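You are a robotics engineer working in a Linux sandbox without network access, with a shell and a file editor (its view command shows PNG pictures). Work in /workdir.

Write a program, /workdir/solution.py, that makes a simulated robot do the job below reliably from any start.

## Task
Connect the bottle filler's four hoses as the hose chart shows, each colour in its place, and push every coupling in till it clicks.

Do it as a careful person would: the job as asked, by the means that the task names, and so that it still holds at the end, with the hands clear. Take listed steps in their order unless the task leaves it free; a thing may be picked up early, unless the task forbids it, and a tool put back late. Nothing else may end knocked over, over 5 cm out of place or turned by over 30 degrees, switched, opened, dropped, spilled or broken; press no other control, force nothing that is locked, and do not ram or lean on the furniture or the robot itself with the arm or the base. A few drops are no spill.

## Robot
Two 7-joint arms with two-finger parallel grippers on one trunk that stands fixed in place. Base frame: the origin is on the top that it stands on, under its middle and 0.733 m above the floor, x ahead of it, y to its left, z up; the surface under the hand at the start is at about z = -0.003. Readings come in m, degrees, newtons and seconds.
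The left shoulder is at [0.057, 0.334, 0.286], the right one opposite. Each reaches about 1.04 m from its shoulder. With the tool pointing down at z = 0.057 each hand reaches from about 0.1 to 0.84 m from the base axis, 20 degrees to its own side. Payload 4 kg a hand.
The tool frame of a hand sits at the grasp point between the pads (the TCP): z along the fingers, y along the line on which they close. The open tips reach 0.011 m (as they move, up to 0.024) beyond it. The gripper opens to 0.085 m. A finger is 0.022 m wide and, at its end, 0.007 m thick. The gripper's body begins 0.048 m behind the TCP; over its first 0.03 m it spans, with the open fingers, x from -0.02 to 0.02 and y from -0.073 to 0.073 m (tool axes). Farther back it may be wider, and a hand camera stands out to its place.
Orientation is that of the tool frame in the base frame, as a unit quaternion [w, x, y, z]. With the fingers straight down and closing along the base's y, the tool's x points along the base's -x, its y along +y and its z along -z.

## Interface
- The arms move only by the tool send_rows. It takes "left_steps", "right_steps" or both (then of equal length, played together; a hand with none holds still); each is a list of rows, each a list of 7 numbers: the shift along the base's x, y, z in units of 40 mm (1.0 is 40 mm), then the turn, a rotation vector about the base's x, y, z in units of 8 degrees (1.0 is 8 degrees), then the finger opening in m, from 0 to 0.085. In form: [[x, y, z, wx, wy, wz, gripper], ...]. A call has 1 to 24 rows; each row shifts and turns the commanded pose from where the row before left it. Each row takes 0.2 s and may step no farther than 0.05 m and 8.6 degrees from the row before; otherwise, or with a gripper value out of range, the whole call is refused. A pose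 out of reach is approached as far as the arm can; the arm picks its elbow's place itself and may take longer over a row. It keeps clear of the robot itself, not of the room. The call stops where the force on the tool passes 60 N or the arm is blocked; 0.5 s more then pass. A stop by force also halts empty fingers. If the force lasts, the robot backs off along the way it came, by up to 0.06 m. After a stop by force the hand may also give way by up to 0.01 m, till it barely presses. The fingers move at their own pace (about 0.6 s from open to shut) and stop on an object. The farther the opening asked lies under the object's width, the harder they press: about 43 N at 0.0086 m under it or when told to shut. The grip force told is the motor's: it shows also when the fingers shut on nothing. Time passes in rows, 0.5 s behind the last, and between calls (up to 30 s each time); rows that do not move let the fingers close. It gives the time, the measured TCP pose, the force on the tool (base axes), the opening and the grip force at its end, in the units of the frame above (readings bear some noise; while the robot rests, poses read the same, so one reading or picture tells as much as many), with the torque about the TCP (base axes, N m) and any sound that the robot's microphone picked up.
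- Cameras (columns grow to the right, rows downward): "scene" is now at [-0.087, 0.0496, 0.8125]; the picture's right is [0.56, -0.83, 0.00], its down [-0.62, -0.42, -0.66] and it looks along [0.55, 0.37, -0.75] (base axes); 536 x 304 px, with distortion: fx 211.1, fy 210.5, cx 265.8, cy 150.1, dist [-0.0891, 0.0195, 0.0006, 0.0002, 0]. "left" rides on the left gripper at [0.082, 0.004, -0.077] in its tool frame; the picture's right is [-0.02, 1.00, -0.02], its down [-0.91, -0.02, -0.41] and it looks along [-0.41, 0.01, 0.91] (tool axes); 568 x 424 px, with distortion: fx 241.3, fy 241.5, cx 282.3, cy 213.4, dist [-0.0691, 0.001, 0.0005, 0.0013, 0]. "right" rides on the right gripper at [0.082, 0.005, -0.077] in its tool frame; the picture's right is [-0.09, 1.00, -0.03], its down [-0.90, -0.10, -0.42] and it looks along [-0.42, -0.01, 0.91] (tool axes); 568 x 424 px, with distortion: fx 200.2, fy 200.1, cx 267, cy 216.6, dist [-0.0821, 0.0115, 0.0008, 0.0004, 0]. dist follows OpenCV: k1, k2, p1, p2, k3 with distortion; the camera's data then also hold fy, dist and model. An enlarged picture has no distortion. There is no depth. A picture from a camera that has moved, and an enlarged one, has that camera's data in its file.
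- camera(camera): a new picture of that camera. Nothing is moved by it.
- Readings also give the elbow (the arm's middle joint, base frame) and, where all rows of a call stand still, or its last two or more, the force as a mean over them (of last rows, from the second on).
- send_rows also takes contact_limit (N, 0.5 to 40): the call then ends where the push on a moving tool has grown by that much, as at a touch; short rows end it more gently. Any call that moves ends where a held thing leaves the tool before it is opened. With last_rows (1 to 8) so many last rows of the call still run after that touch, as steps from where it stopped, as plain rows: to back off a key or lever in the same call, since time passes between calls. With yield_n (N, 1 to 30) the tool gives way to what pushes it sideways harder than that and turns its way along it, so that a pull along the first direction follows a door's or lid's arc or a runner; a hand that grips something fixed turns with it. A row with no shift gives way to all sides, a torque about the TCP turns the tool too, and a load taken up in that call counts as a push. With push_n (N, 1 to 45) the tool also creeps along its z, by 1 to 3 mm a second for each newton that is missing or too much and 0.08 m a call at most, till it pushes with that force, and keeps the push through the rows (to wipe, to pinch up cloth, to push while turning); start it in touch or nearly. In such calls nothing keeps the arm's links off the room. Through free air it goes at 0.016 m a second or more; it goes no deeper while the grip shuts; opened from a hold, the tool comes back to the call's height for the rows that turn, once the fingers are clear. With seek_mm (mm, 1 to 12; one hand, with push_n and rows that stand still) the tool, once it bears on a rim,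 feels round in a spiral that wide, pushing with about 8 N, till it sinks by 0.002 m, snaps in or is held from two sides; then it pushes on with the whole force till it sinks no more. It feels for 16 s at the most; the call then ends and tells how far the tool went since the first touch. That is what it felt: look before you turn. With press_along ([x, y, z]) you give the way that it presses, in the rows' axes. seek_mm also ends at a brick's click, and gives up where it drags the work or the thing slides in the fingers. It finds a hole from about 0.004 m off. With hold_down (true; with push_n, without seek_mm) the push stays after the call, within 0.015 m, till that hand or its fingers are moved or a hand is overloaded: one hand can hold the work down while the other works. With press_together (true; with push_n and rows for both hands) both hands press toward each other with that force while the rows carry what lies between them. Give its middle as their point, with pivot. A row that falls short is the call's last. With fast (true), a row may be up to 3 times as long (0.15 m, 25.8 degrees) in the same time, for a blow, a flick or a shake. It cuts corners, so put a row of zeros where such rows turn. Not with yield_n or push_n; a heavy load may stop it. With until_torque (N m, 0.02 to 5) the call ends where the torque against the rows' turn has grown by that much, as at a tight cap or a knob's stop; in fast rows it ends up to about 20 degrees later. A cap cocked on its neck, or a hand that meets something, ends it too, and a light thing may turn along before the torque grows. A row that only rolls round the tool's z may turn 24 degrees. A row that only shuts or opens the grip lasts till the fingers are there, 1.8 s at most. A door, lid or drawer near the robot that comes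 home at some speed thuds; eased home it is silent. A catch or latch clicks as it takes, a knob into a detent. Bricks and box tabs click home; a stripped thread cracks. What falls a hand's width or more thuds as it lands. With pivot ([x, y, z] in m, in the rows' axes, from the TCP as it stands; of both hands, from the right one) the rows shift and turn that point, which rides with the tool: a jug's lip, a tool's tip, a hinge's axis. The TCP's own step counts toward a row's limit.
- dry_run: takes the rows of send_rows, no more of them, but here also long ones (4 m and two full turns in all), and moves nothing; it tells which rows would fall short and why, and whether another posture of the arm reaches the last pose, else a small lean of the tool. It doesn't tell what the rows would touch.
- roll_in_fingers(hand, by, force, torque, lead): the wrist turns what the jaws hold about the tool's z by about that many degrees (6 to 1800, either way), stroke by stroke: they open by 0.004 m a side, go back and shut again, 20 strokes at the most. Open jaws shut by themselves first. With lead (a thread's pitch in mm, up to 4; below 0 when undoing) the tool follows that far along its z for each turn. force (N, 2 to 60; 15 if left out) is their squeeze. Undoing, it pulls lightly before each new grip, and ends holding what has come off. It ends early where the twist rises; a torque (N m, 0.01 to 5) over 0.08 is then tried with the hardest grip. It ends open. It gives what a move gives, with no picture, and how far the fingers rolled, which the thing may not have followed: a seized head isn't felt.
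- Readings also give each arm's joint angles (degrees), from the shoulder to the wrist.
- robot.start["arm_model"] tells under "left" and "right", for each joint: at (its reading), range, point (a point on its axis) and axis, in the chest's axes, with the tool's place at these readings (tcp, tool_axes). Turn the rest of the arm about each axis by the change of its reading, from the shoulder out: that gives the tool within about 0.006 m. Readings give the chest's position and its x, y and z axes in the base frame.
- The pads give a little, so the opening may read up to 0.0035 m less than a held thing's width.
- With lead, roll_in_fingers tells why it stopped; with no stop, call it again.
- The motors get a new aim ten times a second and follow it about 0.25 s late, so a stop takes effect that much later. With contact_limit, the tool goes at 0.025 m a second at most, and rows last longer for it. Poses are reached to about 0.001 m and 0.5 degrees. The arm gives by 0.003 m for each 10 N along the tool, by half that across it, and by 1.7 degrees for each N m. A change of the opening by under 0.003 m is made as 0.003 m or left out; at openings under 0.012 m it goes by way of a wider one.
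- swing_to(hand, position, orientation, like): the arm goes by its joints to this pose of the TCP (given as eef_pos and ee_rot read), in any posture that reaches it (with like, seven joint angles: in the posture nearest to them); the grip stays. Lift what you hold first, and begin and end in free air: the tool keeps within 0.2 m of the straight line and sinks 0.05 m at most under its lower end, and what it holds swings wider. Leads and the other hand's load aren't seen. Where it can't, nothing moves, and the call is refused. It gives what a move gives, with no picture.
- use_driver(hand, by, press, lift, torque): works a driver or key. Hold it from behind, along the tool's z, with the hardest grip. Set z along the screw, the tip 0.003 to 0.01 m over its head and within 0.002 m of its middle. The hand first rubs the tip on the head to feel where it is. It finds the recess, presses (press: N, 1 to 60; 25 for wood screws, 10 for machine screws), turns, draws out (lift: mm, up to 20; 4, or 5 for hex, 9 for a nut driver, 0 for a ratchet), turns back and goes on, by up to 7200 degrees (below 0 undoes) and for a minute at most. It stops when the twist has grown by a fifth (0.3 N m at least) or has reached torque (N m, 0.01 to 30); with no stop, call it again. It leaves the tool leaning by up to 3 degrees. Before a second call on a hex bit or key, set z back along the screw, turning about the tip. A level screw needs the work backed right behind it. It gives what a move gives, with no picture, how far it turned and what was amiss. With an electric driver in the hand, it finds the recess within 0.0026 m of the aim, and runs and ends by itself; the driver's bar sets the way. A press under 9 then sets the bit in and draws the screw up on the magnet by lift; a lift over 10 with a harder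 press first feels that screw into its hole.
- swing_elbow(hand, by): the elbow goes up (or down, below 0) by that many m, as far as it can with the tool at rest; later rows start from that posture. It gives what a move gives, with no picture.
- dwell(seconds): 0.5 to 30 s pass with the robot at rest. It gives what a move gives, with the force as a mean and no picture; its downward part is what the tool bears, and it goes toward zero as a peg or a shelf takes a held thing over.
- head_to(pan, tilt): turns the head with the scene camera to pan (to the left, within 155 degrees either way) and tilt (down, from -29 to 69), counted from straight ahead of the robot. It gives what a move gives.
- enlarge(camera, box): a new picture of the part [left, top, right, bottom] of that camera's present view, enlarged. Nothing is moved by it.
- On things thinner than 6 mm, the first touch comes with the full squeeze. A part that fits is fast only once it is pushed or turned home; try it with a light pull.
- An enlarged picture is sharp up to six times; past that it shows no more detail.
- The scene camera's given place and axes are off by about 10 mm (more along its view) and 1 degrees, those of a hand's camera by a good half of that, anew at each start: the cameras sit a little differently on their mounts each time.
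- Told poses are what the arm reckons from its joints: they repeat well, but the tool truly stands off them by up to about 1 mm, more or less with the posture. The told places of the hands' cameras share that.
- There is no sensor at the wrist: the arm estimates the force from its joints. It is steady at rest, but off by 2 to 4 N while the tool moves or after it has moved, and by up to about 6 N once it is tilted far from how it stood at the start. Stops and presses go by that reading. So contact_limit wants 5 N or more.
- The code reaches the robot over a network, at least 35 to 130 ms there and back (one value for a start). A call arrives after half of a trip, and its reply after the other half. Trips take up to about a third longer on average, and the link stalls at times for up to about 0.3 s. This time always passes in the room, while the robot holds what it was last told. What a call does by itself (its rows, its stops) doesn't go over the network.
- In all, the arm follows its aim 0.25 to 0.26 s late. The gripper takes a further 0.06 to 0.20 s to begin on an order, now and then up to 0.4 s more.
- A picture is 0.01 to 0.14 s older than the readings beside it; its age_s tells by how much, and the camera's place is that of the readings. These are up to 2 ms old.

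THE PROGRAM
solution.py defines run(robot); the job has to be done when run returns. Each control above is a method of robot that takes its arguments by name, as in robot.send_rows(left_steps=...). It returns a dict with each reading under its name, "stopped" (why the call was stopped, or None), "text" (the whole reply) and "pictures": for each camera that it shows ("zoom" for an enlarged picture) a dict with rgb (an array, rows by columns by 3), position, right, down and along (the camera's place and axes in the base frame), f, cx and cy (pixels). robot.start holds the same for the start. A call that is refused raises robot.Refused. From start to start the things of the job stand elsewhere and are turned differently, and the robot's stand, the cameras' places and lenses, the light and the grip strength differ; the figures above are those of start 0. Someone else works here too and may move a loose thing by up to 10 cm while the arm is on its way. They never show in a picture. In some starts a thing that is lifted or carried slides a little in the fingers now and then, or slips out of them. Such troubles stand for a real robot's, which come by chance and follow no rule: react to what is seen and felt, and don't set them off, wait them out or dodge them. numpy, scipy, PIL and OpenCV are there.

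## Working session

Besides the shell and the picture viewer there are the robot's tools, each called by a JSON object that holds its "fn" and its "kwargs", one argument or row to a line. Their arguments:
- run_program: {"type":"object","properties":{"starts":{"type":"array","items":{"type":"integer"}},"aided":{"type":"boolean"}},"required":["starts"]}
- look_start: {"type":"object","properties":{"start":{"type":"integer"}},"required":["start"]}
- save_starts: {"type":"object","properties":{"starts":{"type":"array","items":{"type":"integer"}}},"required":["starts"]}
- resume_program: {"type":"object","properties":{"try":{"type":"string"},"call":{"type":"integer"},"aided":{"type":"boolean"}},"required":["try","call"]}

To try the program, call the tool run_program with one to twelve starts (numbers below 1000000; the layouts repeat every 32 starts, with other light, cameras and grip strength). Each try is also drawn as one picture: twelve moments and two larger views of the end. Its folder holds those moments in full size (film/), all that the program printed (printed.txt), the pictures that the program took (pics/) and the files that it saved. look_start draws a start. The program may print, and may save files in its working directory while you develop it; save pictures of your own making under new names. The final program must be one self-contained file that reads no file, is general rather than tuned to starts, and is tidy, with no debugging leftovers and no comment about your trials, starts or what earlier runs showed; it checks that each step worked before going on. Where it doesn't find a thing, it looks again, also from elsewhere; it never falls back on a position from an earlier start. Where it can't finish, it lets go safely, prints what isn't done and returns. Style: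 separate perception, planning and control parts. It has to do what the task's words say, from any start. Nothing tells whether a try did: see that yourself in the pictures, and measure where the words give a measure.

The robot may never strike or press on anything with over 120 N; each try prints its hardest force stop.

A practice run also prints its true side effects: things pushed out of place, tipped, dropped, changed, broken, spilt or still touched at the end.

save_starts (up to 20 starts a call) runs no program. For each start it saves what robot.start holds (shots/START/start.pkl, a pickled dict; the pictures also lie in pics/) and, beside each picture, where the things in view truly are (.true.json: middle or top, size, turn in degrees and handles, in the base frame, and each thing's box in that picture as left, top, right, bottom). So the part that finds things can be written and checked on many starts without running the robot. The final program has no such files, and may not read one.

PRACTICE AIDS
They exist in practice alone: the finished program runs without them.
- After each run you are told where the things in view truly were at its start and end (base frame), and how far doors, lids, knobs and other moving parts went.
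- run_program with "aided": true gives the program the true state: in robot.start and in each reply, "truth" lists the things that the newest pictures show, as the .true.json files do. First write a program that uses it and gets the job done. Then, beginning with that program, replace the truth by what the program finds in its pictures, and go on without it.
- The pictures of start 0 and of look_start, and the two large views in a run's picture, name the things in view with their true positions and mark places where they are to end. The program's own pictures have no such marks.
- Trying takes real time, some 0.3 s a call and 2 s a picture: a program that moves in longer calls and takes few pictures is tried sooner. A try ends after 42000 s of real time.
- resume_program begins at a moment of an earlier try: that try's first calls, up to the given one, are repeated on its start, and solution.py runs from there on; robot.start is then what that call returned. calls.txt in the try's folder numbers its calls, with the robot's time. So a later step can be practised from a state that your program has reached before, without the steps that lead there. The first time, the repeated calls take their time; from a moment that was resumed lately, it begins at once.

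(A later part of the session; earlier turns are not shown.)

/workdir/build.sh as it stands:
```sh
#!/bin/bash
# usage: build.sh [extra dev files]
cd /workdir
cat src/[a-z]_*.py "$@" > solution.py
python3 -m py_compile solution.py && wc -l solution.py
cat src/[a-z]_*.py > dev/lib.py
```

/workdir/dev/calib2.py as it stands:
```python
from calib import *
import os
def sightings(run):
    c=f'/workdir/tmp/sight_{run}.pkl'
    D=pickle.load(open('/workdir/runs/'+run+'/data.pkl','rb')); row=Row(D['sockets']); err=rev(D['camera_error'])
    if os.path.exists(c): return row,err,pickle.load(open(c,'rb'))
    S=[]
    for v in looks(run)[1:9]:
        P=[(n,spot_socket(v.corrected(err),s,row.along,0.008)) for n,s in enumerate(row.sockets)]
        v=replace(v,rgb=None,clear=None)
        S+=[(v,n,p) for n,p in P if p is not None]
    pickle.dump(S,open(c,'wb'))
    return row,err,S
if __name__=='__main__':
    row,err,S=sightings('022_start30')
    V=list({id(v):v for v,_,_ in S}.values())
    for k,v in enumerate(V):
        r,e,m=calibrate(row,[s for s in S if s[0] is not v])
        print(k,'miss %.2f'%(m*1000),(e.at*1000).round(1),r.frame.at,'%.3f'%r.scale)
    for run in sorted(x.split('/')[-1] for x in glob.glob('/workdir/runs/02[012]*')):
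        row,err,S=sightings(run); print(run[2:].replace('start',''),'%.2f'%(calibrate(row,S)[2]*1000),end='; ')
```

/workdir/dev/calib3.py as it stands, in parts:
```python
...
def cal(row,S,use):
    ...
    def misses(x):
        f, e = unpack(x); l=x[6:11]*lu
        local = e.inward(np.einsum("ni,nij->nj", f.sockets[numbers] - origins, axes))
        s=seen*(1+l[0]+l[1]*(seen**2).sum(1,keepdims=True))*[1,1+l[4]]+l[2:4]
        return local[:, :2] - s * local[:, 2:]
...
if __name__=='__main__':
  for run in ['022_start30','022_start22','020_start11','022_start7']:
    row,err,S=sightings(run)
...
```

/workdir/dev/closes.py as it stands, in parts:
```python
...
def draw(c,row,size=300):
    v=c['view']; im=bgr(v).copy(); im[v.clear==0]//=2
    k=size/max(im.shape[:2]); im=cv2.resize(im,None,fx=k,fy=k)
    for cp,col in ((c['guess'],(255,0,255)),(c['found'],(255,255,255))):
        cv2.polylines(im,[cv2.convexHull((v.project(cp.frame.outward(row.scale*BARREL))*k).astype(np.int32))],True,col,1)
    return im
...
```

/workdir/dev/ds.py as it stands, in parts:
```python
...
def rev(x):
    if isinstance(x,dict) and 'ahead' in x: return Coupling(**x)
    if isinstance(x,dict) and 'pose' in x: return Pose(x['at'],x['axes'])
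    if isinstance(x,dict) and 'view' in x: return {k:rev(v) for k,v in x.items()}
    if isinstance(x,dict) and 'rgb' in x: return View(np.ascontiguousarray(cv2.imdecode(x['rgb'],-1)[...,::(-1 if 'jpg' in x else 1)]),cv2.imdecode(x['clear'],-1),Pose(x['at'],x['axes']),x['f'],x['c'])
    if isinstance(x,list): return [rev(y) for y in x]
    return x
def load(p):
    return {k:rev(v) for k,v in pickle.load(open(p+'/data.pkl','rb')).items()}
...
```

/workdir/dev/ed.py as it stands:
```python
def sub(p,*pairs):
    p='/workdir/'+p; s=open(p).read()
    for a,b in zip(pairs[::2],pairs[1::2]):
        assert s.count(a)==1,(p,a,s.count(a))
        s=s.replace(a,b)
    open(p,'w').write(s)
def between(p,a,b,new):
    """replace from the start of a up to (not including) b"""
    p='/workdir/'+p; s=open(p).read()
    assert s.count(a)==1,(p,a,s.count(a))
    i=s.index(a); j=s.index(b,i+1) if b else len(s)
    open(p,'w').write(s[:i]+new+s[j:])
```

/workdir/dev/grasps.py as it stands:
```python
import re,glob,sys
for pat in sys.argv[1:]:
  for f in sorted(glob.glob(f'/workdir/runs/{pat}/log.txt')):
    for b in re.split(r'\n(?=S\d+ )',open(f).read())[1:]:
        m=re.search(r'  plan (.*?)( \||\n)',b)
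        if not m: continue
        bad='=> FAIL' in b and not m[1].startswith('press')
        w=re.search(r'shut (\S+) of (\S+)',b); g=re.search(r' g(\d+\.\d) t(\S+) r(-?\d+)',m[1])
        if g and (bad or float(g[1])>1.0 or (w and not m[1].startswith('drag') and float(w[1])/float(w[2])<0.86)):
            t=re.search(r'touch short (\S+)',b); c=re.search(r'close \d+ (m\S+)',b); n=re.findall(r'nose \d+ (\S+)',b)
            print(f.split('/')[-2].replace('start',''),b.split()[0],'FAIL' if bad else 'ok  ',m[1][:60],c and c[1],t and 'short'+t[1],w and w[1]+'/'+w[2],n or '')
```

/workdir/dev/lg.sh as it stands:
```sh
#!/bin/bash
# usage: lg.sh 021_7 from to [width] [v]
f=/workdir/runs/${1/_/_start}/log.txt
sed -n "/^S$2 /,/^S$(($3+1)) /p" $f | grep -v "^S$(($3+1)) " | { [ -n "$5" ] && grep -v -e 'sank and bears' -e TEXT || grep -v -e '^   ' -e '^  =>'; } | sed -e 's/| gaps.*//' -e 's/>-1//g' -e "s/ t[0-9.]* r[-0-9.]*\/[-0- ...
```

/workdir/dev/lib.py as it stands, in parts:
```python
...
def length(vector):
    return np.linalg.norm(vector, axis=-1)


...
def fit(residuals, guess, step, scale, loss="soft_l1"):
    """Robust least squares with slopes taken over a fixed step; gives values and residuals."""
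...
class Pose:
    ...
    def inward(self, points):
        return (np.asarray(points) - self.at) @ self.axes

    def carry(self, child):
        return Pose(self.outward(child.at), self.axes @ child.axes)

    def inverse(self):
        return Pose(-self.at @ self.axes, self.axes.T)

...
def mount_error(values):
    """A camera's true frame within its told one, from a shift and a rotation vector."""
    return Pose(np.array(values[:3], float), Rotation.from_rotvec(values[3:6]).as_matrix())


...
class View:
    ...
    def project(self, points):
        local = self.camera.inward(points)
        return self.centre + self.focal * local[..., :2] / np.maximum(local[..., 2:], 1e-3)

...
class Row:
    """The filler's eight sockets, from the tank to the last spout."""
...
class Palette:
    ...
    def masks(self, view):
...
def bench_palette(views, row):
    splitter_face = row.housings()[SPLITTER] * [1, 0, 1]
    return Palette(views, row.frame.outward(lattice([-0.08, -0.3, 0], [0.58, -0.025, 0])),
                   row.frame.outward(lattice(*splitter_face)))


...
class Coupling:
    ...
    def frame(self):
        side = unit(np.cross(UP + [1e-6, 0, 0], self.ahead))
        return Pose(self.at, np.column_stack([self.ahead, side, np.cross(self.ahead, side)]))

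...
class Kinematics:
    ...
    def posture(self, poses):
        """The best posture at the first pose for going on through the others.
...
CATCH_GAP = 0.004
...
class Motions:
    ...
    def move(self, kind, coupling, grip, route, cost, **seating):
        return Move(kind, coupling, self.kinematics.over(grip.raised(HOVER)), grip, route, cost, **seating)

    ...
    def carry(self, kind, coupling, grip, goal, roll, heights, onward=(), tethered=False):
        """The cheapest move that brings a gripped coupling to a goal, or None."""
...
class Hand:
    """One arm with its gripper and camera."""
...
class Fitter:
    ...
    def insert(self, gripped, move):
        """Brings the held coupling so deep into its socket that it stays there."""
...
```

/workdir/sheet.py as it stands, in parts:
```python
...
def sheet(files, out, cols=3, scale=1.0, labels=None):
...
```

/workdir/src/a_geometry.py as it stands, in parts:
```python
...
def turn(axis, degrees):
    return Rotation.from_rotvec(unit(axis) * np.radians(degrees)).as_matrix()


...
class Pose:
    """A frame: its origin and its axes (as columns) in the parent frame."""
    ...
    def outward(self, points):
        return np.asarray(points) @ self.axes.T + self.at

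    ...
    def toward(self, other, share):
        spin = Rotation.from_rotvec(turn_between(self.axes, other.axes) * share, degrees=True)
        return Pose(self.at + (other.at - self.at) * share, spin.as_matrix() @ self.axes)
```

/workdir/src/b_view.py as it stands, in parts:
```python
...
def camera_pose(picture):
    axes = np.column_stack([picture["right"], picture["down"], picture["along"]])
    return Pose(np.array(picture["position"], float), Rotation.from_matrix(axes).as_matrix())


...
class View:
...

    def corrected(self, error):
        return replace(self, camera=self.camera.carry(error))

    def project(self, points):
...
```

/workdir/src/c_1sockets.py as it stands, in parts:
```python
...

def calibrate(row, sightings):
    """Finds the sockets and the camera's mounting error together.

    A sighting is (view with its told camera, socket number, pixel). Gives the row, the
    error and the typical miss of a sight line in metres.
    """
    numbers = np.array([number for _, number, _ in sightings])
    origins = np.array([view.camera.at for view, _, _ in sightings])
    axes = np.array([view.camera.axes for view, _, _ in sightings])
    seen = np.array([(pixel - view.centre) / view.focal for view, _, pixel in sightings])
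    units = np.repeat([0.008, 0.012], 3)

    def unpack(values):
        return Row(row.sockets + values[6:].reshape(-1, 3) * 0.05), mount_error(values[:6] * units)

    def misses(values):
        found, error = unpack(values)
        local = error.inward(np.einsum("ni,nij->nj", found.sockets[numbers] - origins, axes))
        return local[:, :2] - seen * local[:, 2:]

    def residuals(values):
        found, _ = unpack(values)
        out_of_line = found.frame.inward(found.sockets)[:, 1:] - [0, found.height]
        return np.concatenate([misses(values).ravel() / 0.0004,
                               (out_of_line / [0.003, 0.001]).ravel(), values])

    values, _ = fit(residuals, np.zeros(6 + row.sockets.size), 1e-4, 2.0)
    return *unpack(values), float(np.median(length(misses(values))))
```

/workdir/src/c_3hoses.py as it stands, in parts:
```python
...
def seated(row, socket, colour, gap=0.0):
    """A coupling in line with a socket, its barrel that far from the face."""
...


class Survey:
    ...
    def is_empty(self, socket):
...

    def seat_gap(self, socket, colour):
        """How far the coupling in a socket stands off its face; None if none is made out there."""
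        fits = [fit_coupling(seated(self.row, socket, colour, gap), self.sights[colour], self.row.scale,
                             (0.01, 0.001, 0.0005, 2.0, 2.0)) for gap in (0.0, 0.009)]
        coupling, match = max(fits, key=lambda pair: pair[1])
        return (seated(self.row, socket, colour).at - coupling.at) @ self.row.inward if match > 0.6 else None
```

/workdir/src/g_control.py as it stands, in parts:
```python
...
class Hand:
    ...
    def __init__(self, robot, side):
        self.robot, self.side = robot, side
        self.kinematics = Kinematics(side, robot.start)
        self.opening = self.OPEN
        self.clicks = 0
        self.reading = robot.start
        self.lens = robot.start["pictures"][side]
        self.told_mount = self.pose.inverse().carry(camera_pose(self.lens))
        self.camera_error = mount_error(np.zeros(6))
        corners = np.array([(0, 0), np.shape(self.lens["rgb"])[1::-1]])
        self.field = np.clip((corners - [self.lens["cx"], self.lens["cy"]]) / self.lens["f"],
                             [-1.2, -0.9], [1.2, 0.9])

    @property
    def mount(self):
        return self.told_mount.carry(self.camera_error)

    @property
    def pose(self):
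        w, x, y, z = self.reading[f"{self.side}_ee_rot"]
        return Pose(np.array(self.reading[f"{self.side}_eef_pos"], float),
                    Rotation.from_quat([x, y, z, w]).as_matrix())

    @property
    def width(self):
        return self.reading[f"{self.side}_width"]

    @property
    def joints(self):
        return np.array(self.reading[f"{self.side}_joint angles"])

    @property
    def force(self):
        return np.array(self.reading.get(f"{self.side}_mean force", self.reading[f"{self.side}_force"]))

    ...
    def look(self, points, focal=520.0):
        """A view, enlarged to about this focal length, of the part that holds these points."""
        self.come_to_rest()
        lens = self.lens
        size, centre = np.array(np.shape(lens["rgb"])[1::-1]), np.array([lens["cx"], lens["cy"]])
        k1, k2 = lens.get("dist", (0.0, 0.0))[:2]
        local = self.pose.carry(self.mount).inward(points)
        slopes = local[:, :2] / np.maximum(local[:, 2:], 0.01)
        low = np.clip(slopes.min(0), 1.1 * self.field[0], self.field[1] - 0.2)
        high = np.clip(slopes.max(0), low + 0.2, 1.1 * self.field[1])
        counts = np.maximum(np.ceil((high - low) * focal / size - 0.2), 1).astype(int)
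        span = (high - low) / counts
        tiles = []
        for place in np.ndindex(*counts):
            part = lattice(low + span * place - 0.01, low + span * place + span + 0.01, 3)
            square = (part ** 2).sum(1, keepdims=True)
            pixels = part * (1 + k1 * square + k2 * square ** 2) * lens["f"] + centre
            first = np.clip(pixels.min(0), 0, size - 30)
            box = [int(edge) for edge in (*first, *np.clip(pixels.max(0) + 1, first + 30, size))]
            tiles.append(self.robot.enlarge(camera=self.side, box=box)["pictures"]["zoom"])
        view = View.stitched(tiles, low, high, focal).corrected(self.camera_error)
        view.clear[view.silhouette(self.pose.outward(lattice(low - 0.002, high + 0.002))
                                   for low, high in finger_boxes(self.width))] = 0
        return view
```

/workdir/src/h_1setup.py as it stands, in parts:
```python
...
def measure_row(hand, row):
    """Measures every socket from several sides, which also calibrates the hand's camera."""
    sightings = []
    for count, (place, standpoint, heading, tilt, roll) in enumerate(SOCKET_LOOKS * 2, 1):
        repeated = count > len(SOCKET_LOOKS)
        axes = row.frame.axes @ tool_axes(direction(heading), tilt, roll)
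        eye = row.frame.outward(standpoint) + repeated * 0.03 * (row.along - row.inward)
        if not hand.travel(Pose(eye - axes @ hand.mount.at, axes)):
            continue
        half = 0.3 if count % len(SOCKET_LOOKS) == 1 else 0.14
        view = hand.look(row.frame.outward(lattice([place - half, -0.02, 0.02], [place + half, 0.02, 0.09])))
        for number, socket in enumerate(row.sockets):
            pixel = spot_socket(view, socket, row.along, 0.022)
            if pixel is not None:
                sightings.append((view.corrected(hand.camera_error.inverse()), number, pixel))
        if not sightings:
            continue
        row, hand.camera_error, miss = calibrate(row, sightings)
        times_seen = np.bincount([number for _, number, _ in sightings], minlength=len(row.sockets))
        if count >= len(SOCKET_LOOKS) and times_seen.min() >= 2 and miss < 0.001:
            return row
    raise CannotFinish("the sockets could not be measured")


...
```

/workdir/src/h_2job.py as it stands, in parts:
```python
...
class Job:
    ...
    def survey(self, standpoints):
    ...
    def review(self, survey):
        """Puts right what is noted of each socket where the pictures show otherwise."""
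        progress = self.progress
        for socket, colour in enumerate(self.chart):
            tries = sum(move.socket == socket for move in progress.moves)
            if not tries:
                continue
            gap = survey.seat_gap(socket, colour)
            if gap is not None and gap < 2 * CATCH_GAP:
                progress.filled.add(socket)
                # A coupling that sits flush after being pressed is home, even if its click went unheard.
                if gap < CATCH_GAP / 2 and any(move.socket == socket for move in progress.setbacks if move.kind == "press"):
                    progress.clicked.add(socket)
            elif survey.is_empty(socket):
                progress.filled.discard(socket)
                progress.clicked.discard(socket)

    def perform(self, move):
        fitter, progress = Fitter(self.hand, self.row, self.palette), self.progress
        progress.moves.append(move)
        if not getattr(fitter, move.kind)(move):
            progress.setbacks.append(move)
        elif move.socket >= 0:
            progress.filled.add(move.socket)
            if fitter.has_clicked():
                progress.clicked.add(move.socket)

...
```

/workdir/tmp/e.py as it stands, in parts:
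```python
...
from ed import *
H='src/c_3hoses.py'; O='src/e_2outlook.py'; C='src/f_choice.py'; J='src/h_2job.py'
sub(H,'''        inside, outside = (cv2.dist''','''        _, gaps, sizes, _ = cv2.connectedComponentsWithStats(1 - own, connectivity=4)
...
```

```bash
cd /workdir && cat src/d_kinematics.py
```

```text
# ======================================================================================
# Planning: the arms' reach
# ======================================================================================

class Kinematics:
    """Closed-form reach of one arm, taken as shoulder, elbow and wrist ball joints."""

    # The postures that are tried: the elbow's swivel, and the wrist bent the usual way (1) or over (-1).
    SWIVELS, BENDS = np.array(list(itertools.product(np.arange(-20.0, 90.0, 7.0), (1, -1)))).T
    STRAIGHTEST_ELBOW = 15.0
    LOWEST_ELBOW = 0.22

    def __init__(self, side, start):
        model = start["arm_model"][side]
        points = np.array(model["point"])
        self.sign = 1.0 if side == "left" else -1.0
        self.shoulder = np.array([*points[0, :2], points[1, 2]]) + start["chest position"]
        self.upper = length(points[3] - points[1])
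        self.fore = length(points[5] - points[3])
        self.hand = length(np.array(model["tcp"]) - points[5])
        self.limits = np.array(model["range"])
        self.limits[3, 0] = self.STRAIGHTEST_ELBOW
        if side == "right":
            self.limits[4, 1] = 120.0
        easy_swivel = 10.0 if side == "left" else 45.0
        self.unease = 0.05 * np.abs(self.SWIVELS - easy_swivel) + 17 * (self.BENDS < 0)

    def solve(self, poses):
        """Joint angles [pose, posture, joint] and the room left to their limits [pose, posture]."""
        axes = np.array([pose.axes for pose in poses])
        reach = np.array([pose.at for pose in poses]) - self.hand * axes[:, :, 2] - self.shoulder
        wanted = length(reach)[:, None, None]
        span = np.clip(wanted, 0.12, self.upper + self.fore - 1e-4)
        line = unit(reach)[:, None]
        above = unit(UP - line * line[..., 2:])
        swivel = np.radians(self.SWIVELS)[None, :, None]
        along = (self.upper ** 2 - self.fore ** 2 + span ** 2) / (2 * span)
        elbow = along * line + np.sqrt(self.upper ** 2 - along ** 2) * (
            np.cos(swivel) * above + np.sin(swivel) * self.sign * np.cross(above, line))

        frame = np.broadcast_to(np.eye(3), elbow.shape + (3,))
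        angles = []
        for link, bend in ((elbow, 1), (span * line - elbow, 1),
                           (axes[:, None, :, 2] + 0 * elbow, self.sign * self.BENDS)):
            local = np.einsum("psij,psi->psj", frame, unit(link))
            pair = np.stack([np.arctan2(bend * local[..., 1], bend * local[..., 0]),
                             bend * np.arccos(np.clip(local[..., 2], -1, 1))], -1)
            frame = frame @ Rotation.from_euler("ZY", pair.reshape(-1, 2)).as_matrix().reshape(frame.shape)
            angles += [self.sign * pair[..., 0], pair[..., 1]]
        local = np.einsum("psij,pi->psj", frame, -axes[:, :, 0])
        angles.append(self.sign * np.arctan2(local[..., 1], local[..., 0]))
        joints = np.degrees(np.stack(angles, -1)) * [-1, 1, 1, 1, 1, 1, 1]

        room = np.minimum(joints - self.limits[:, 0], self.limits[:, 1] - joints).min(-1)
        room -= 1000 * np.maximum(wanted - span, 0)[..., 0]
        return joints, np.minimum(room, 300 * (elbow[..., 2] + self.shoulder[2] - self.LOWEST_ELBOW))

    def room(self, poses, least_bend=-1):
        """For each pose by itself, the most room to the joints' limits that a posture leaves."""
        return self.solve(poses)[1][:, self.BENDS >= least_bend].max(1)

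    def posture(self, poses):
        """The best posture at the first pose for going on through the others.

        Gives the joint angles and the least room, in degrees, to a joint's limit on the way.
        """
        joints, room = self.solve(poses)
        near = np.abs(self.SWIVELS[:, None] - self.SWIVELS) < 15
        best = room[-1]
        for step in range(len(poses) - 2, -1, -1):
            jump = np.abs(joints[step][:, None] - joints[step + 1][None]).max(-1)
            best = np.minimum(room[step], np.where(near & (jump < 60), best, -90).max(1))
        pick = np.argmax(np.minimum(best, 25) - self.unease)
        return joints[0, pick], best[pick]

    def over(self, pose):
        """The place in free air above a pose; nearer to the shoulder where the arm would be stretched."""
        high = pose.shifted(UP * max(0.17 - pose.at[2], 0.03))
        poses = [high.shifted(back * unit((self.shoulder - pose.at) * [1, 1, 0])) for back in (0.0, 0.02, 0.04, 0.07)]
        return poses[np.argmax(np.minimum(self.room(poses), 14))]
```

```bash
cd /workdir/dev && cat > calib4.py <<'E'
from calib2 import *
def chain(model,q,chest):
    """axes and points of the joints in the base frame at angles q"""
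    P=np.array(model['point'],float); A=np.array(model['axis'],float); R=np.eye(3); t=np.zeros(3); pts=[];axs=[]
    for p,a,d in zip(P,A,q-np.array(model['at'])):
        p2=R@p+t; a2=R@a; pts.append(p2+chest); axs.append(a2)
        T=Rotation.from_rotvec(a2*np.radians(d)).as_matrix(); R=T@R; t=T@(t-p2)+p2
    return np.array(pts),np.array(axs),R@np.array(model['tcp'])+t+chest
def setup(run):
    D=pickle.load(open('/workdir/runs/'+run+'/data.pkl','rb')); st=D['start']; side=D['side']
    class R: start=st
    h=Hand(R,side); row,err,S=sightings(run); J={}
    for v,_,_ in S:
        if id(v) in J: continue
        tool=v.camera.carry(h.told_mount.inverse()); q=h.kinematics.posture([tool])[0]
        p,a,tcp=chain(st['arm_model'][side],q,np.array(st['chest position'])); J[id(v)]=(p,a,q,tool)
    return row,err,S,J,h
def cal(row,S,J,sig):
    numbers = np.array([n for _, n, _ in S]); origins = np.array([v.camera.at for v, _, _ in S]); axes = np.array([v.camera.axes for v, _, _ in S])
    seen = np.array([(p - v.centre) / v.focal for v, _, p in S]); units = np.repeat([0.008, 0.012], 3)
    P=np.array([J[id(v)][0] for v,_,_ in S]); A=np.array([J[id(v)][1] for v,_,_ in S])
    def unpack(x): return Row(row.sockets + x[13:].reshape(-1, 3) * 0.05), mount_error(x[:6] * units)
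    def misses(x):
        f, e = unpack(x); d=np.radians(x[6:13]*sig); s=f.sockets[numbers]
        s=s-np.einsum('j,njk->nk',d,np.cross(A,s[:,None]-P))
        local = e.inward(np.einsum("ni,nij->nj", s - origins, axes))
        return local[:, :2] - seen * local[:, 2:]
    def res(x):
        f,_=unpack(x); o = f.frame.inward(f.sockets)[:, 1:] - [0, f.height]
        return np.concatenate([misses(x).ravel() / 0.0001,(o / [0.003, 0.001]).ravel(), x])
    x,_=fit(res,np.zeros(37),1e-4,4.0)
    return *unpack(x),float(np.median(length(misses(x)))),x[6:13]*sig
if __name__=='__main__':
  for run in ['022_start30','022_start22','020_start11','022_start7','020_start12']:
    row,err,S,J,h=setup(run)
    if '30' in run: print(np.array([j[2] for j in J.values()]).round())
    for sig in (0.0,0.1,0.5):
        r,e,m,l=cal(row,S,J,sig)
        print(run[-2:],'miss %.2f'%(m*1000),(e.at*1000).round(1),((r.frame.at-row.frame.at)*1000).round(1),'%.3f'%r.scale,l.round(2))
E
python3 calib4.py
```

```text
[[ -15.   49.  -67.   75. -146.  -59.   46.]
 [ -15.   62.  -86.   79. -144.  -77.   63.]
 [  -5.   36.  -83.  120. -111.  -52.  -19.]
 [ -25.   36.  -84.  122. -108.  -33.  -49.]
 [  -8.   51.  -57.   78. -135.  -39.   -5.]
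 [  -1.   55.  -54.   76. -114.  -36.   20.]
 [ -21.   63.  -77.   81. -143.  -46.   52.]
 [ -11.   61.  -76.   70. -145.  -74.   83.]]
30 miss 0.64 [-2.2 -9.8 -1.9] [-0.   0.3  0.7] 0.910 [ 0.  0. -0. -0. -0. -0.  0.]
30 miss 0.09 [ 1.2 -5.7 -4.8] [-2.6 -8.   3.8] 0.904 [-0.   -0.21  0.21  0.21 -0.16 -0.26  0.01]
30 miss 0.08 [ 1.7 -5.7 -4.8] [-1.8 -8.7  3.9] 0.903 [-0.12 -0.22  0.22  0.22 -0.16 -0.26  0.3 ]
22 miss 0.26 [ 0.8 -0.  -3.8] [0.  0.1 0.2] 0.893 [-0.  0.  0. -0.  0. -0.  0.]
22 miss 0.08 [-0.3 -1.6 -3. ] [ 2.3  0.5 -1.8] 0.896 [ 0.    0.02  0.1  -0.13  0.02  0.04 -0.01]
22 miss 0.08 [-0.6 -1.7 -3. ] [ 2.6  0.3 -1.9] 0.896 [-0.04  0.02  0.1  -0.14  0.02  0.04 -0.18]
11 miss 0.27 [ 3.1 -6.   3.3] [ 0.1 -0.3 -0.3] 0.963 [0. 0. 0. 0. 0. 0. 0.]
11 miss 0.09 [ 2.6 -6.2  4. ] [-0.7  3.4 -0.6] 0.963 [-0.    0.08 -0.1   0.    0.04  0.13 -0.  ]
11 miss 0.08 [ 2.6 -6.2  4. ] [-0.3  3.2 -0.6] 0.963 [-0.05  0.08 -0.1   0.    0.04  0.13 -0.06]
t7 miss 0.24 [-9.  -4.4  8.1] [-0.2  0.3  0.3] 0.903 [ 0. -0.  0.  0. -0.  0. -0.]
t7 miss 0.05 [-8.1 -3.4  7.3] [-1.8 -0.5  1.9] 0.902 [-0.   -0.   -0.12  0.05 -0.04 -0.08  0.  ]
t7 miss 0.05 [-8.1 -3.4  7.3] [-1.6 -0.6  2. ] 0.902 [-0.03 -0.   -0.13  0.05 -0.04 -0.08  0.02]
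12 miss 0.07 [-5.5 -4.2  2.9] [ 0.  -0.1 -0.1] 0.993 [ 0. -0.  0. -0. -0. -0. -0.]
12 miss 0.05 [-5.4 -4.4  2.9] [0.1 0.  0.3] 0.993 [-0.   -0.   -0.07  0.    0.03 -0.03 -0.  ]
12 miss 0.06 [-5.5 -4.4  2.9] [0.2 0.  0.4] 0.993 [-0.01 -0.   -0.07  0.    0.04 -0.03 -0.04]
```

```bash
cd /workdir/dev && cat > calib5.py <<'E'
from calib4 import *
E0=[];E1=[]
for run in sorted(x.split('/')[-1] for x in glob.glob('/workdir/runs/02[012]*')):
    if run=='022_start30': continue
    row,err,S,J,h=setup(run); r,e,m,l=cal(row,S,J,0.1)
    L=open('/workdir/runs/'+run+'/log.txt').read(); a=[];b=[]
    for blk in re.split(r'\n(?=S\d+ )',L)[1:]:
        s=re.search(r'  plan \S+ \S+>(\d)',blk); t=re.findall(r'ease .*true \[(.*?)\]',blk)
        if s and t and 'heard snap' in blk:
            n=int(s[1]); true=row.sockets[n]+row.frame.axes@(np.array(t[-1].split(),float)/1000+[0,0.011*row.scale,0])
            a.append((true-row.sockets[n])@row.frame.axes); b.append((true-r.sockets[n])@row.frame.axes)
    if not a: continue
    a=np.array(a)*1000;b=np.array(b)*1000;E0.append(a.mean(0));E1.append(b.mean(0))
    print(run[2:].replace('start',''),'miss %.2f'%(m*1000),a.mean(0).round(1),b.mean(0).round(1),'sd',a.std(0).round(1),b.std(0).round(1))
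print(np.mean(E0,0),np.std(E0,0),np.mean(E1,0),np.std(E1,0))
E
python3 calib5.py | tail -14
```

```text
1_6 miss 0.08 [ 0.8  1.7 -0.9] [-1.2  0.4 -0.1] sd [0.3 0.3 0.3] [0.3 0.4 0.3]
1_7 miss 0.05 [-1.5 -0.4  1.4] [ 0.7  1.6 -0.2] sd [0.4 0.4 0.7] [0.9 0.2 0.5]
2_16 miss 0.06 [ 1.7 -1.1 -0.5] [ 0.2  0.  -0.3] sd [0.4 0.4 0.2] [0.5 0.6 0.1]
2_20 miss 0.07 [-0.1 -0.3 -0.4] [0.  0.2 0. ] sd [0.4 0.4 0.4] [0.4 0.5 0.4]
2_21 miss 0.05 [ 0.7 -0.1 -0.7] [-0.7  1.3 -0.1] sd [0.4 0.6 0.6] [0.4 0.9 0.5]
2_22 miss 0.08 [ 1.3  0.2 -1. ] [-1.7  0.   0.7] sd [0.2 0.5 0.5] [0.5 0.6 0.5]
2_24 miss 0.07 [-0.4  0.8  0.2] [ 1.   0.8 -0. ] sd [0.3 0.4 0.5] [0.2 0.4 0.6]
2_25 miss 0.11 [0.2 0.8 0.5] [-0.1  0.1  0.1] sd [0.3 0.4 0.6] [0.3 0.4 0.7]
2_26 miss 0.05 [-0.9  0.6  0.4] [ 0.2  0.7 -0.2] sd [0.3 0.4 0.4] [0.5 0.5 0.4]
2_27 miss 0.06 [1.6 1.7 0.1] [-0.4 -0.1  0.9] sd [0.4 0.4 0.4] [0.4 0.3 0.4]
2_28 miss 0.12 [-0.4  0.9 -0.2] [ 2.   2.4 -0.5] sd [0.3 0.5 0.3] [0.8 0.5 0.4]
2_31 miss 0.06 [ 1.5  0.8 -0.9] [0.7 1.5 0.5] sd [0.4 0.7 0.4] [0.2 0.6 0.4]
2_7 miss 0.05 [-1.7 -0.4  0.8] [ 0.5 -0.2 -1. ] sd [0.4 0.6 0.5] [0.4 0.7 0.5]
[ 0.4241  0.3485 -0.2254] [0.969  0.7972 0.6567] [ 0.3086  0.4262 -0.2812] [0.9252 0.8649 0.7262]
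```

```bash
cd /workdir && sed -i 's/mount_error/small_motion/g' src/*.py dev/calib*.py && python3 - <<'E'
import sys; sys.path.insert(0,'dev')
from ed import *
sub('src/b_view.py','''def small_motion(values):
    """A camera's true frame within its told one, from a shift and a rotation vector."""
    return Pose(np.array(values[:3], float), Rotation.from_rotvec(values[3:6]).as_matrix())


''','',
'''    def corrected(self, error):
        return replace(self, camera=self.camera.carry(error))
''','''    def corrected(self, arm_error, camera_error):
        return replace(self, camera=arm_error.carry(self.camera).carry(camera_error))
''')
between('src/c_1sockets.py','def calibrate(row, sightings):',None,'''def calibrate(row, sightings):
    """Finds the sockets, the camera's mounting error and the errors of the joints' readings together.

    A sighting is (view with its told camera, the joints' twists, socket number, pixel). Gives
    the row, both errors and the typical miss of a sight line in metres.
    """
    views, twists, numbers, pixels = zip(*sightings)
    origins = np.array([view.camera.at for view in views])
    axes = np.array([view.camera.axes for view in views])
    seen = np.array([(pixel - view.centre) / view.focal for view, pixel in zip(views, pixels)])
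    units = np.repeat([0.008, 0.012, 0.002, 0.05], [3, 3, 7, row.sockets.size])

    def unpack(values):
        camera_error, joint_errors, shifts = np.split(values * units, [6, 13])
        return Row(row.sockets + shifts.reshape(-1, 3)), small_motion(camera_error), joint_errors

    def misses(values):
        found, camera_error, joint_errors = unpack(values)
        places, strays = found.sockets[list(numbers)], joint_errors @ np.array(twists)
        told = places - strays[:, :3] - np.cross(strays[:, 3:], places)
        local = camera_error.inward(np.einsum("ni,nij->nj", told - origins, axes))
        return local[:, :2] - seen * local[:, 2:]

    def residuals(values):
        found = unpack(values)[0]
        out_of_line = found.frame.inward(found.sockets)[:, 1:] - [0, found.height]
        return np.concatenate([misses(values).ravel() / 0.00012,
                               (out_of_line / [0.003, 0.0004]).ravel(), values])

    values, _ = fit(residuals, np.zeros(len(units)), 1e-4, 3.0)
    return *unpack(values), float(np.median(length(misses(values))))


''')
sub('src/d_kinematics.py','''        model = start["arm_model"][side]
        points = np.array(model["point"])
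''','''        model = start["arm_model"][side]
        points = np.array(model["point"])
        self.chain = list(zip(points + start["chest position"], np.array(model["axis"]), model["at"]))
''','''    def solve(self, poses):''','''    def twists(self, joints):
        """The small motion of the hand, as a shift and a rotation vector, for a radian of each joint."""
        moved, found = small_motion(np.zeros(6)), []
        for (point, axis, rest), angle in zip(self.chain, joints):
            point, axis = moved.outward(point), moved.axes @ axis
            found.append([*np.cross(point, axis), *axis])
            rotation = turn(axis, angle - rest)
            moved = Pose(point - rotation @ point, rotation).carry(moved)
        return np.array(found)

    def solve(self, poses):''')
sub('src/g_control.py','''        self.told_mount = self.pose.inverse().carry(camera_pose(self.lens))
        self.camera_error = small_motion(np.zeros(6))
''','''        self.camera_error, self.joint_errors = small_motion(np.zeros(6)), np.zeros(7)
        self.told_mount = self.pose.inverse().carry(camera_pose(self.lens))
''','''    @property
    def pose(self):
        w, x, y, z = self.reading[f"{self.side}_ee_rot"]
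        return Pose(np.array(self.reading[f"{self.side}_eef_pos"], float),
                    Rotation.from_quat([x, y, z, w]).as_matrix())
''','''    @property
    def twists(self):
        return self.kinematics.twists(self.joints)

    @property
    def arm_error(self):
        return small_motion(self.joint_errors @ self.twists)

    @property
    def pose(self):
        w, x, y, z = self.reading[f"{self.side}_ee_rot"]
        return self.arm_error.carry(Pose(np.array(self.reading[f"{self.side}_eef_pos"], float),
                                         Rotation.from_quat([x, y, z, w]).as_matrix()))
''','.corrected(self.camera_error)','.corrected(self.arm_error, self.camera_error)')
sub('src/h_1setup.py','''        for number, socket in enumerate(row.sockets):
''','''        as_told = view.corrected(hand.arm_error.inverse(), hand.camera_error.inverse())
        for number, socket in enumerate(row.sockets):
''','sightings.append((view.corrected(hand.camera_error.inverse()), number, pixel))','sightings.append((as_told, hand.twists, number, pixel))',
'row, hand.camera_error, miss =','row, hand.camera_error, hand.joint_errors, miss =',
'[number for _, number, _ in sightings]','[number for _, _, number, _ in sightings]','miss < 0.001','miss < 0.0006')
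E
tail -25 src/a_geometry.py; grep -n "def turn" -A4 src/a_geometry.py
```

```text
class Pose:
    """A frame: its origin and its axes (as columns) in the parent frame."""
    at: np.ndarray
    axes: np.ndarray

    def outward(self, points):
        return np.asarray(points) @ self.axes.T + self.at

    def inward(self, points):
        return (np.asarray(points) - self.at) @ self.axes

    def carry(self, child):
        return Pose(self.outward(child.at), self.axes @ child.axes)

    def inverse(self):
        return Pose(-self.at @ self.axes, self.axes.T)

    def shifted(self, by):
        return Pose(self.at + by, self.axes)

    def toward(self, other, share):
        spin = Rotation.from_rotvec(turn_between(self.axes, other.axes) * share, degrees=True)
        return Pose(self.at + (other.at - self.at) * share, spin.as_matrix() @ self.axes)


40:def turn(axis, degrees):
41-    return Rotation.from_rotvec(unit(axis) * np.radians(degrees)).as_matrix()
42-
43-
44:def turn_between(first, second):
45-    """The rotation vector, in degrees, that takes one set of axes to another."""
46-    return Rotation.from_matrix(second @ first.T).as_rotvec(degrees=True)
47-
48-
```

```bash
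cd /workdir && python3 - <<'E'
import sys; sys.path.insert(0,'dev')
from ed import *
between('src/a_geometry.py','\n    def toward(self, other, share):',None,'''

def small_motion(values):
    """A pose from a shift and a rotation vector."""
    return Pose(np.array(values[:3], float), Rotation.from_rotvec(values[3:]).as_matrix())


''')
E
grep -n "toward(" src/*.py; ./build.sh dev/hooks.py; cd dev; cat > calib6.py <<'E'
from calib4 import *
import time
for run in ['022_start30','022_start22','022_start7','021_start29']:
    row,err,S,J,h=setup(run); t=time.time()
    r,e,d,m=calibrate(row,[(v,h.kinematics.twists(J[id(v)][2]),n,p) for v,n,p in S])
    print(run[-2:],'miss %.2f'%(m*1000),(e.at*1000).round(1),((r.frame.at-row.frame.at)*1000).round(1),'%.3f'%r.scale,np.degrees(d).round(2),'%.1fs'%(time.time()-t))
D=load('/workdir/runs/022_start21'); row=Row(D['sockets']); V=D['surveys']; pal=bench_palette(V[0],row)
ims=[]
for v in V[10]:
    p=v.project(row.sockets[5]).astype(int); sl=np.s_[max(p[1]-60,0):p[1]+40,max(p[0]-70,0):p[0]+70]
    ims+=[bgr(v)[sl],cv2.cvtColor(pal.masks(v)['green'][sl].astype(np.uint8)*255,cv2.COLOR_GRAY2BGR)]
sheet(ims[::2]+ims[1::2],'/workdir/tmp/a.png',3,2)
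E
python3 calib6.py
```

```text
1998 solution.py
30 miss 0.09 [ 1.1 -5.6 -4.8] [-2.6 -8.1  3.7] 0.904 [-0.   -0.2   0.21  0.2  -0.16 -0.26  0.01] 0.3s
22 miss 0.08 [-0.3 -1.6 -3. ] [ 2.2  0.7 -1.7] 0.896 [ 0.    0.01  0.09 -0.13  0.02  0.04 -0.01] 0.2s
t7 miss 0.05 [-8.1 -3.4  7.3] [-1.8 -0.6  1.9] 0.902 [-0.    0.01 -0.11  0.05 -0.04 -0.09  0.  ] 0.3s
29 miss 0.12 [ -2.8   1.4 -11.5] [0.3 1.1 1. ] 0.932 [-0.   -0.03  0.27 -0.08 -0.01  0.1   0.01] 0.3s
```

View /workdir/tmp/a.png

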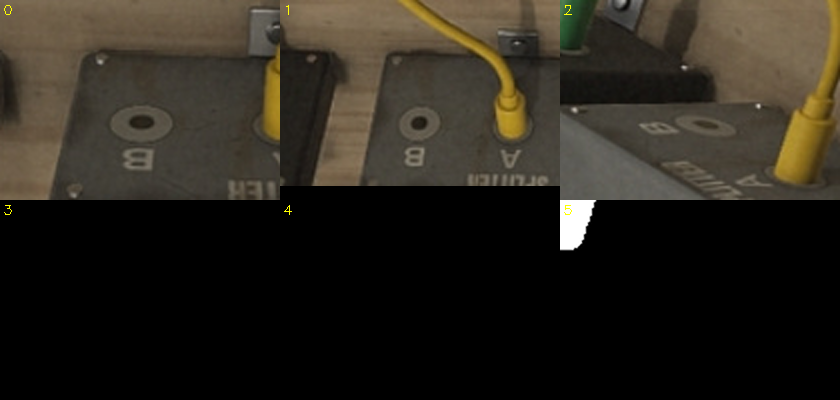

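```bash
cd /workdir && grep -h '^S[0-9]' runs/02[012]*/log.txt | sed 's/.*gaps//' | tr ' ' '\n' | grep : | awk -F: '{n[$1]++; if($2~/^-E?\??$/)m[$1]++; if($2~/E/)e[$1]++} END{for(k in n)print k,n[k],"none",m[k]+0,"E",e[k]+0}' | sort
python3 - <<'E'
import sys; sys.path.insert(0,'/workdir/dev')
from ed import *
sub('src/c_3hoses.py','''        return (seated(self.row, socket, colour).at - coupling.at) @ self.row.inward if match > 0.6 else None
''','''        beside, gap, below = (seated(self.row, socket, colour).at - coupling.at) @ self.row.frame.axes
        return gap if match > 0.6 and np.hypot(beside, below) < 0.005 else None
''')
between('src/h_2job.py','            tries = sum(move.socket','    def perform','''            if all(move.socket != socket for move in progress.moves):
                continue
            gap = survey.seat_gap(socket, colour)
            if survey.is_empty(socket):
                progress.filled.discard(socket)
                progress.clicked.discard(socket)
            elif gap is not None and gap < 2 * CATCH_GAP:
                progress.filled.add(socket)
                # A coupling that sits flush after being pressed twice is home, even if its click went unheard.
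                presses = sum(move.kind == "press" and move.socket == socket for move in progress.setbacks)
                if gap < CATCH_GAP / 2 and presses >= 2:
                    progress.clicked.add(socket)

''')
E
dev/lg.sh 022_16 7 11 200 v | grep -v -e push -e seek -e ease -e gap; dev/lg.sh 022_21 4 5 200 v | grep -v -e push -e seek -e ease -e gap;  python3 dev/grasps.py '022*' | grep -v '^022_30'
```

```text
0 245 none 0 E 0
1 196 none 0 E 0
2 247 none 247 E 0
3 203 none 4 E 0
4 82 none 5 E 0
5 120 none 0 E 5
6 189 none 0 E 0
7 165 none 1 E 0
S7 t538 y(43,-34,-2)h-123p-30 g(53,-12)h-2 g(18,-11)h178 
  plan plug yellow(43,-34,-2)>4 c1.0 g0.0 | plug green(53,-12)>6 c7.5 g2.2 | plug green(18,-11)>5 c12.7 g0.3 T1.0 y/g
   close 12 m0.58 d [ 4.5 -0.7 -0. ] dp 0 dh 1 true-found [-3.7  2.2  1.6]
  => FAIL [0, 1, 2, 3, 7] [0, 1, 2, 3, 7]
S8 t590 y(43,-34,-2)h-120p-33 g(18,-11)h178 g(55,-12,0)h-172p54 
  plan shift yellow(43,-34,-2) c6.0 g0.0[ 32 -29] | plug yellow(43,-34,-2)>4 c6.3 g0.0 | drag green(18,-11) c6.4 g1.0[ 30 -19] T6.3 y/g
   close 13 m0.58 d [ 0.8 -0.8 -0. ] dp 0 dh -3 true-found [ 0.9  1.5 -0.7]
  => FAIL [0, 1, 2, 3, 7] [0, 1, 2, 3, 7]
S9 t641 y(43,-34,-2)h-123p-31 g(18,-11)h177 g(54,-12)h-1 
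  plan plug yellow(43,-34,-3)>4 c3.1 g0.0 | plug green(54,-12)>6 c9.6 g2.1 | plug green(18,-11)>5 c14.8 g0.3 T3.1 y/g
   close 14 m0.55 d [ 4.4 -0.7 -0. ] dp 0 dh 0 true-found [-3.7  2.   1.9]
  => FAIL [0, 1, 2, 3, 7] [0, 1, 2, 3, 7]
S10 t692 y(43,-34,-3)h-122p-32 g(18,-11)h178 g(55,-12,0)h-168p57 
  plan drag yellow(43,-34,-3) c7.1 g0.6[ 36 -25] | drag yellow(43,-34,-3) c7.1 g0.6[ 33 -23] | plug yellow(43,-34,-3)>4 c8.1 g0.0 T8.1 y/g
   shut 4.8 of 16.3 [ 1. -1.  2.]
  => ok [0, 1, 2, 3, 7] [0, 1, 2, 3, 7]
S11 t752 y(34,-28)h-158 g(53,-12)h-4 g(18,-11)h179 
  plan plug yellow(34,-28)>4 c2.2 g0.2 | plug green(53,-12)>6 c7.2 g0.9 | plug green(18,-11)>5 c13.9 g0.3 T2.2 y/g
   close 15 m0.77 d [ 2.   1.2 -0. ] dp 0 dh 0 true-found [-0.5  1.2 -0.1]
   shut 15.2 of 16.3 [-1.  1.  3.]
   nose 16 -0.8 w 14.7 true-guess [-2.2 -1.3 -0.2]
   pre 0 tcp [  0.5 -38.4  18.4] F [ 1. -1.  0.] true [  0.7 -31.   -0.5] w 14.7 M [-0.04  0.13 -0.15] tilt 17.2 yaw -0.2
   heard snap 811.6
  => ok [0, 1, 2, 3, 4, 7] [0, 1, 2, 3, 4, 7]
S4 t304 r(-1,-21)h-172 r(34,-16)h6 b(41,-24)h15 b(6,-25)h173 y(24,-15)h170 g(55,-29)h-25 g(24,-12)h148 
  plan plug yellow(24,-15)>4 c1.9 g1.1 | plug green(55,-29)>6 c4.6 g0.1 | plug blue(6,-25)>2 c9.0 g0.0 T5.7 g/r y/g
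   close 4 m1.00 d [-1.6  0.5 -0.1] dp -0 dh 0 true-found [ 0.7 -0.5 -0.4]
   touch short 3.0
  => FAIL [7] [7]
S5 t346 r(-1,-20)h-172 r(34,-16)h8 b(6,-25)h173 b(41,-24)h15 y(24,-15)h172p-10 g(24,-12)h146 g(55,-29)h-22p-7 
  plan shift green(24,-12) c4.1 g0.7[ 3 -9] | shift green(55,-29) c4.1 g0.1[ 52 -13] | shift green(55,-29) c4.1 g0.1[ 48 -17] T5.1 g/r y/g
   close 5 m1.00 d [ 0.  -0.2 -0. ] dp 0 dh 1 true-found [ 0.5  0.2 -1.7]
   shut 14.5 of 15.3 [1. 1. 2.]
  => ok [7] [7]
022_16 S3 ok   plug red(26,-19,1)>1 c5.1 g3.0 t25 r-21/0 m1.00 None 14.7/16.3 ['-0.6']
022_16 S7 FAIL plug yellow(43,-34,-2)>4 c1.0 g0.0 t25 r0/0 m0.58 None None 
022_16 S8 FAIL shift yellow(43,-34,-2)>-1 c6.0 g0.0 t25 r0/0[ 32 -29] m0.58 None None 
022_16 S9 FAIL plug yellow(43,-34,-3)>4 c3.1 g0.0 t25 r0/0 m0.55 None None 
022_20 S2 ok   drag yellow(12,-17,1)>-1 c8.0 g1.2 t25 r-14/-14[ 27 -26] None None 4.9/15.5 
022_20 S5 ok   drag yellow(11,-19,1)>-1 c10.7 g1.5 t17 r-21/-21[  8 -25] None short1.0 4.9/15.5 
022_21 S4 FAIL plug yellow(24,-15,1)>4 c1.9 g1.1 t25 r7/0 m1.00 short3.0 None 
022_21 S8 FAIL plug green(18,-17,1)>5 c2.4 g2.1 t17 r14/0 m1.00 None 0.0/15.3 
022_21 S9 ok   press green(34,-2,5)>5 c-3.0 g0.0 t48 r0/0 None None 0.0/15.3 
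022_22 S3 ok   drag green(28,-14,1)>-1 c5.2 g1.1 t17 r-14/-14[ 25 -12] None None 4.9/15.2 
022_25 S0 ok   drag yellow(57,-13,1)>-1 c5.1 g1.1 t17 r14/14[ 48 -19] None None 4.8/16.4 
022_26 S8 ok   drag green(48,-9,1)>-1 c4.6 g1.2 t8 r0/0[ 43 -21] None short1.1 5.3/16.9 
022_26 S12 ok   plug green(19,-11,1)>5 c2.9 g1.1 t32 r7/0 T3.0 g/y m0.79 None 16.5/16.9 ['-0.4']
022_31 S3 ok   plug red(25,-21,1)>1 c4.6 g2.3 t17 r-14/0 m1.00 None 16.0/16.4 ['-1.0']
022_7 S6 ok   plug green(20,-21,1)>5 c3.7 g1.3 t17 r14/-6 m1.00 short1.1 14.4/15.4 ['-0.4']
```

```bash
cd /workdir/dev && cat closes.py | head -30; python3 closes.py 022_start16 12 13 15; cat multi.py
```

```text
from ds import *
# usage: closes.py run [indices]
def draw(c,row,size=300):
    v=c['view']; im=bgr(v).copy(); im[v.clear==0]//=2
    k=size/max(im.shape[:2]); im=cv2.resize(im,None,fx=k,fy=k)
    for cp,col in ((c['guess'],(255,0,255)),(c['found'],(255,255,255))):
        cv2.polylines(im,[cv2.convexHull((v.project(cp.frame.outward(row.scale*BARREL))*k).astype(np.int32))],True,col,1)
    return im
if __name__=='__main__':
    D=load('/workdir/runs/'+sys.argv[1]); row=Row(D['sockets'])
    I=[int(a) for a in sys.argv[2:]] or range(len(D['close']))
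    sheet([draw(D['close'][i],row) for i in I],'/workdir/tmp/a.png',min(6,len(I)),1.0,[f"{i} m{D['close'][i]['match']:.2f}" for i in I])
from ds import *
# usage: multi.py run:step:view ...
ims=[];L=[]
for a in sys.argv[1:]:
    r,k,w=(a+':0').split(':')[:3]; k=int(k); r=r.replace('_','_start') if 'start' not in r else r
    D=load('/workdir/runs/'+r); row=Row(D['sockets'])
    if w=='p': im=plan_picture(Survey(D['surveys'][k],bench_palette(D['surveys'][0],row),row),row,660)
    else:
        im=bgr(D['surveys'][k][int(w)])[::-1,::-1]; s=min(600/im.shape[1],400/im.shape[0]); im=cv2.resize(im,None,fx=s,fy=s,interpolation=cv2.INTER_AREA)
    ims.append(im); L.append(a)
sheet(ims,'/workdir/tmp/b.png',min(3,len(ims)),1.0,L)
```

View /workdir/tmp/a.png

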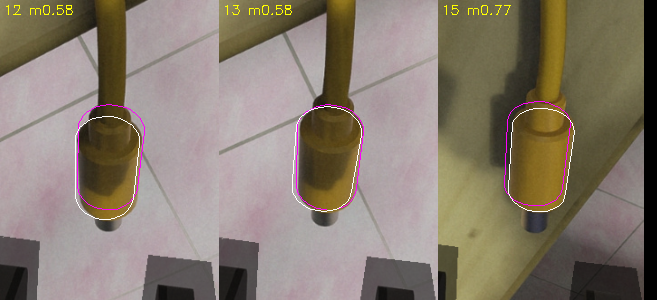

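```bash
cd /workdir/dev && sed -n 1,50p ../src/c_2chart.py; cat > lowm.py <<'E'
from closes import *
ims=[];L=[];M=[]
for run in sorted(glob.glob('/workdir/runs/02[012]*')):
    if run.endswith('start30'): continue
    R=pickle.load(open(run+'/data.pkl','rb')); row=Row(R['sockets']); pal=None
    for i,c in enumerate(R['close']):
        if c['width']>0.019 and c['match']<0.8:
            pal=pal or bench_palette(rev(R['surveys'][0]),row); c=rev(c)
            a=draw(c,row,200); m=pal.masks(c['view'])[c['guess'].colour]
            b=cv2.resize(cv2.cvtColor(m.astype(np.uint8)*255,cv2.COLOR_GRAY2BGR),a.shape[1::-1])
            w=a.shape[1]; ims.append(np.hstack([a[:,w//5:-w//5],b[:,w//5:-w//5]])); L.append(f"{run[-9:].replace('start','')}:{i} {c['match']:.2f}")
print(len(ims)); sheet(ims[:18],'/workdir/tmp/a.png',6,1.0,L)
E
python3 lowm.py
```

```text
# ======================================================================================
# Perception: colours and the hose chart
# ======================================================================================

COLOURS = ("red", "blue", "yellow", "green")
# Where each colour lies from a pale ground, as (log red/green, log blue/green).
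TINTS = np.array([[1.0, 0.1], [-0.7, 0.7], [0.15, -1.1], [-0.8, -0.35]])


def chroma_of(view):
    logs = np.log(cv2.GaussianBlur(view.rgb.astype(np.float32), (0, 0), 0.8) + 6)
    return logs[..., [0, 2]] - logs[..., [1]]


def chroma_within(views, patch):
    return np.concatenate([chroma_of(view)[view.silhouette([patch]) & (view.clear > 0)] for view in views])


class Palette:
    """The four hose colours as one camera sees them on one ground in this light."""

    def __init__(self, views, ground_patch, grey_patch):
        samples = chroma_within(views, ground_patch)
        self.ground = np.median(samples, 0)
        self.grey = np.median(chroma_within(views, grey_patch), 0)
        self.tints = self.ground + TINTS
        offsets = samples - self.ground
        for number, way in enumerate(unit(TINTS)):
            alike = offsets[(offsets @ way > 0.45) & (unit(offsets) @ way > 0.92)]
            if len(alike) > 60:
                purest = alike[alike @ way >= np.median(alike @ way)]
                self.tints[number] = self.ground + np.median(purest, 0)

    def masks(self, view):
        chroma = chroma_of(view)

        def share_from(origin):
            ways = self.tints - origin
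            return (chroma - origin) @ np.float32(ways.T / length(ways) ** 2)

        shares = share_from(self.ground)
        is_tint = (shares > 0.3) & (shares == shares.max(-1, keepdims=True)) & (share_from(self.grey) > 0.4)
        return {colour: is_tint[..., number] & (view.clear > 0) for number, colour in enumerate(COLOURS)}


def bench_palette(views, row):
    splitter_face = row.housings()[SPLITTER] * [1, 0, 1]
    return Palette(views, row.frame.outward(lattice([-0.08, -0.3, 0], [0.58, -0.025, 0])),
                   row.frame.outward(lattice(*splitter_face)))

23
```

View /workdir/tmp/a.png

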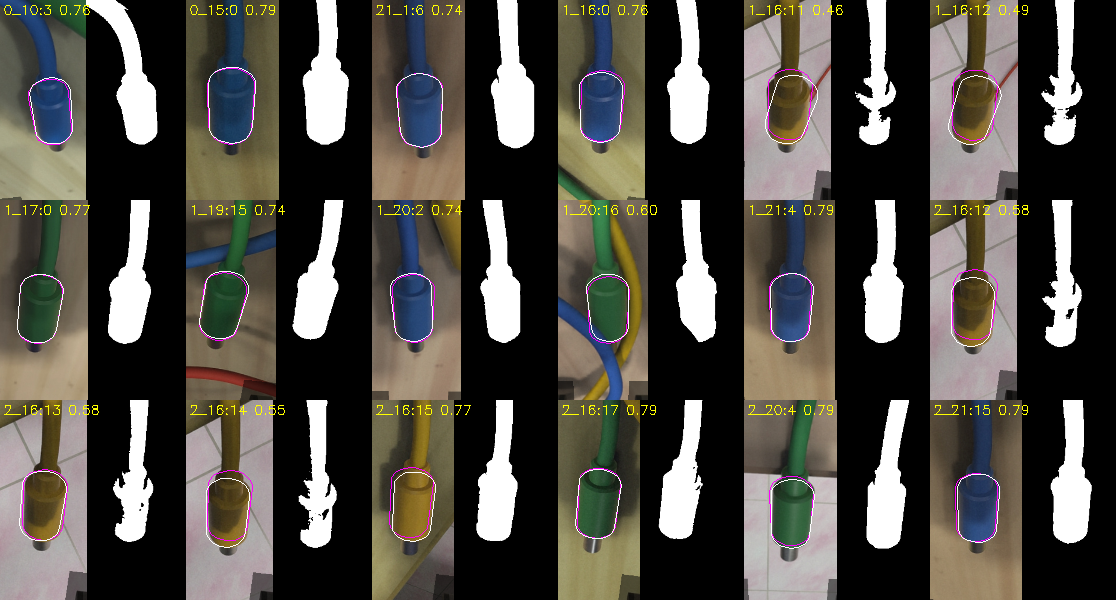

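```bash
cd /workdir/dev && python3 multi.py 022_16:8:0 022_16:8:1 022_16:8:2
```

```text
(no output)
```

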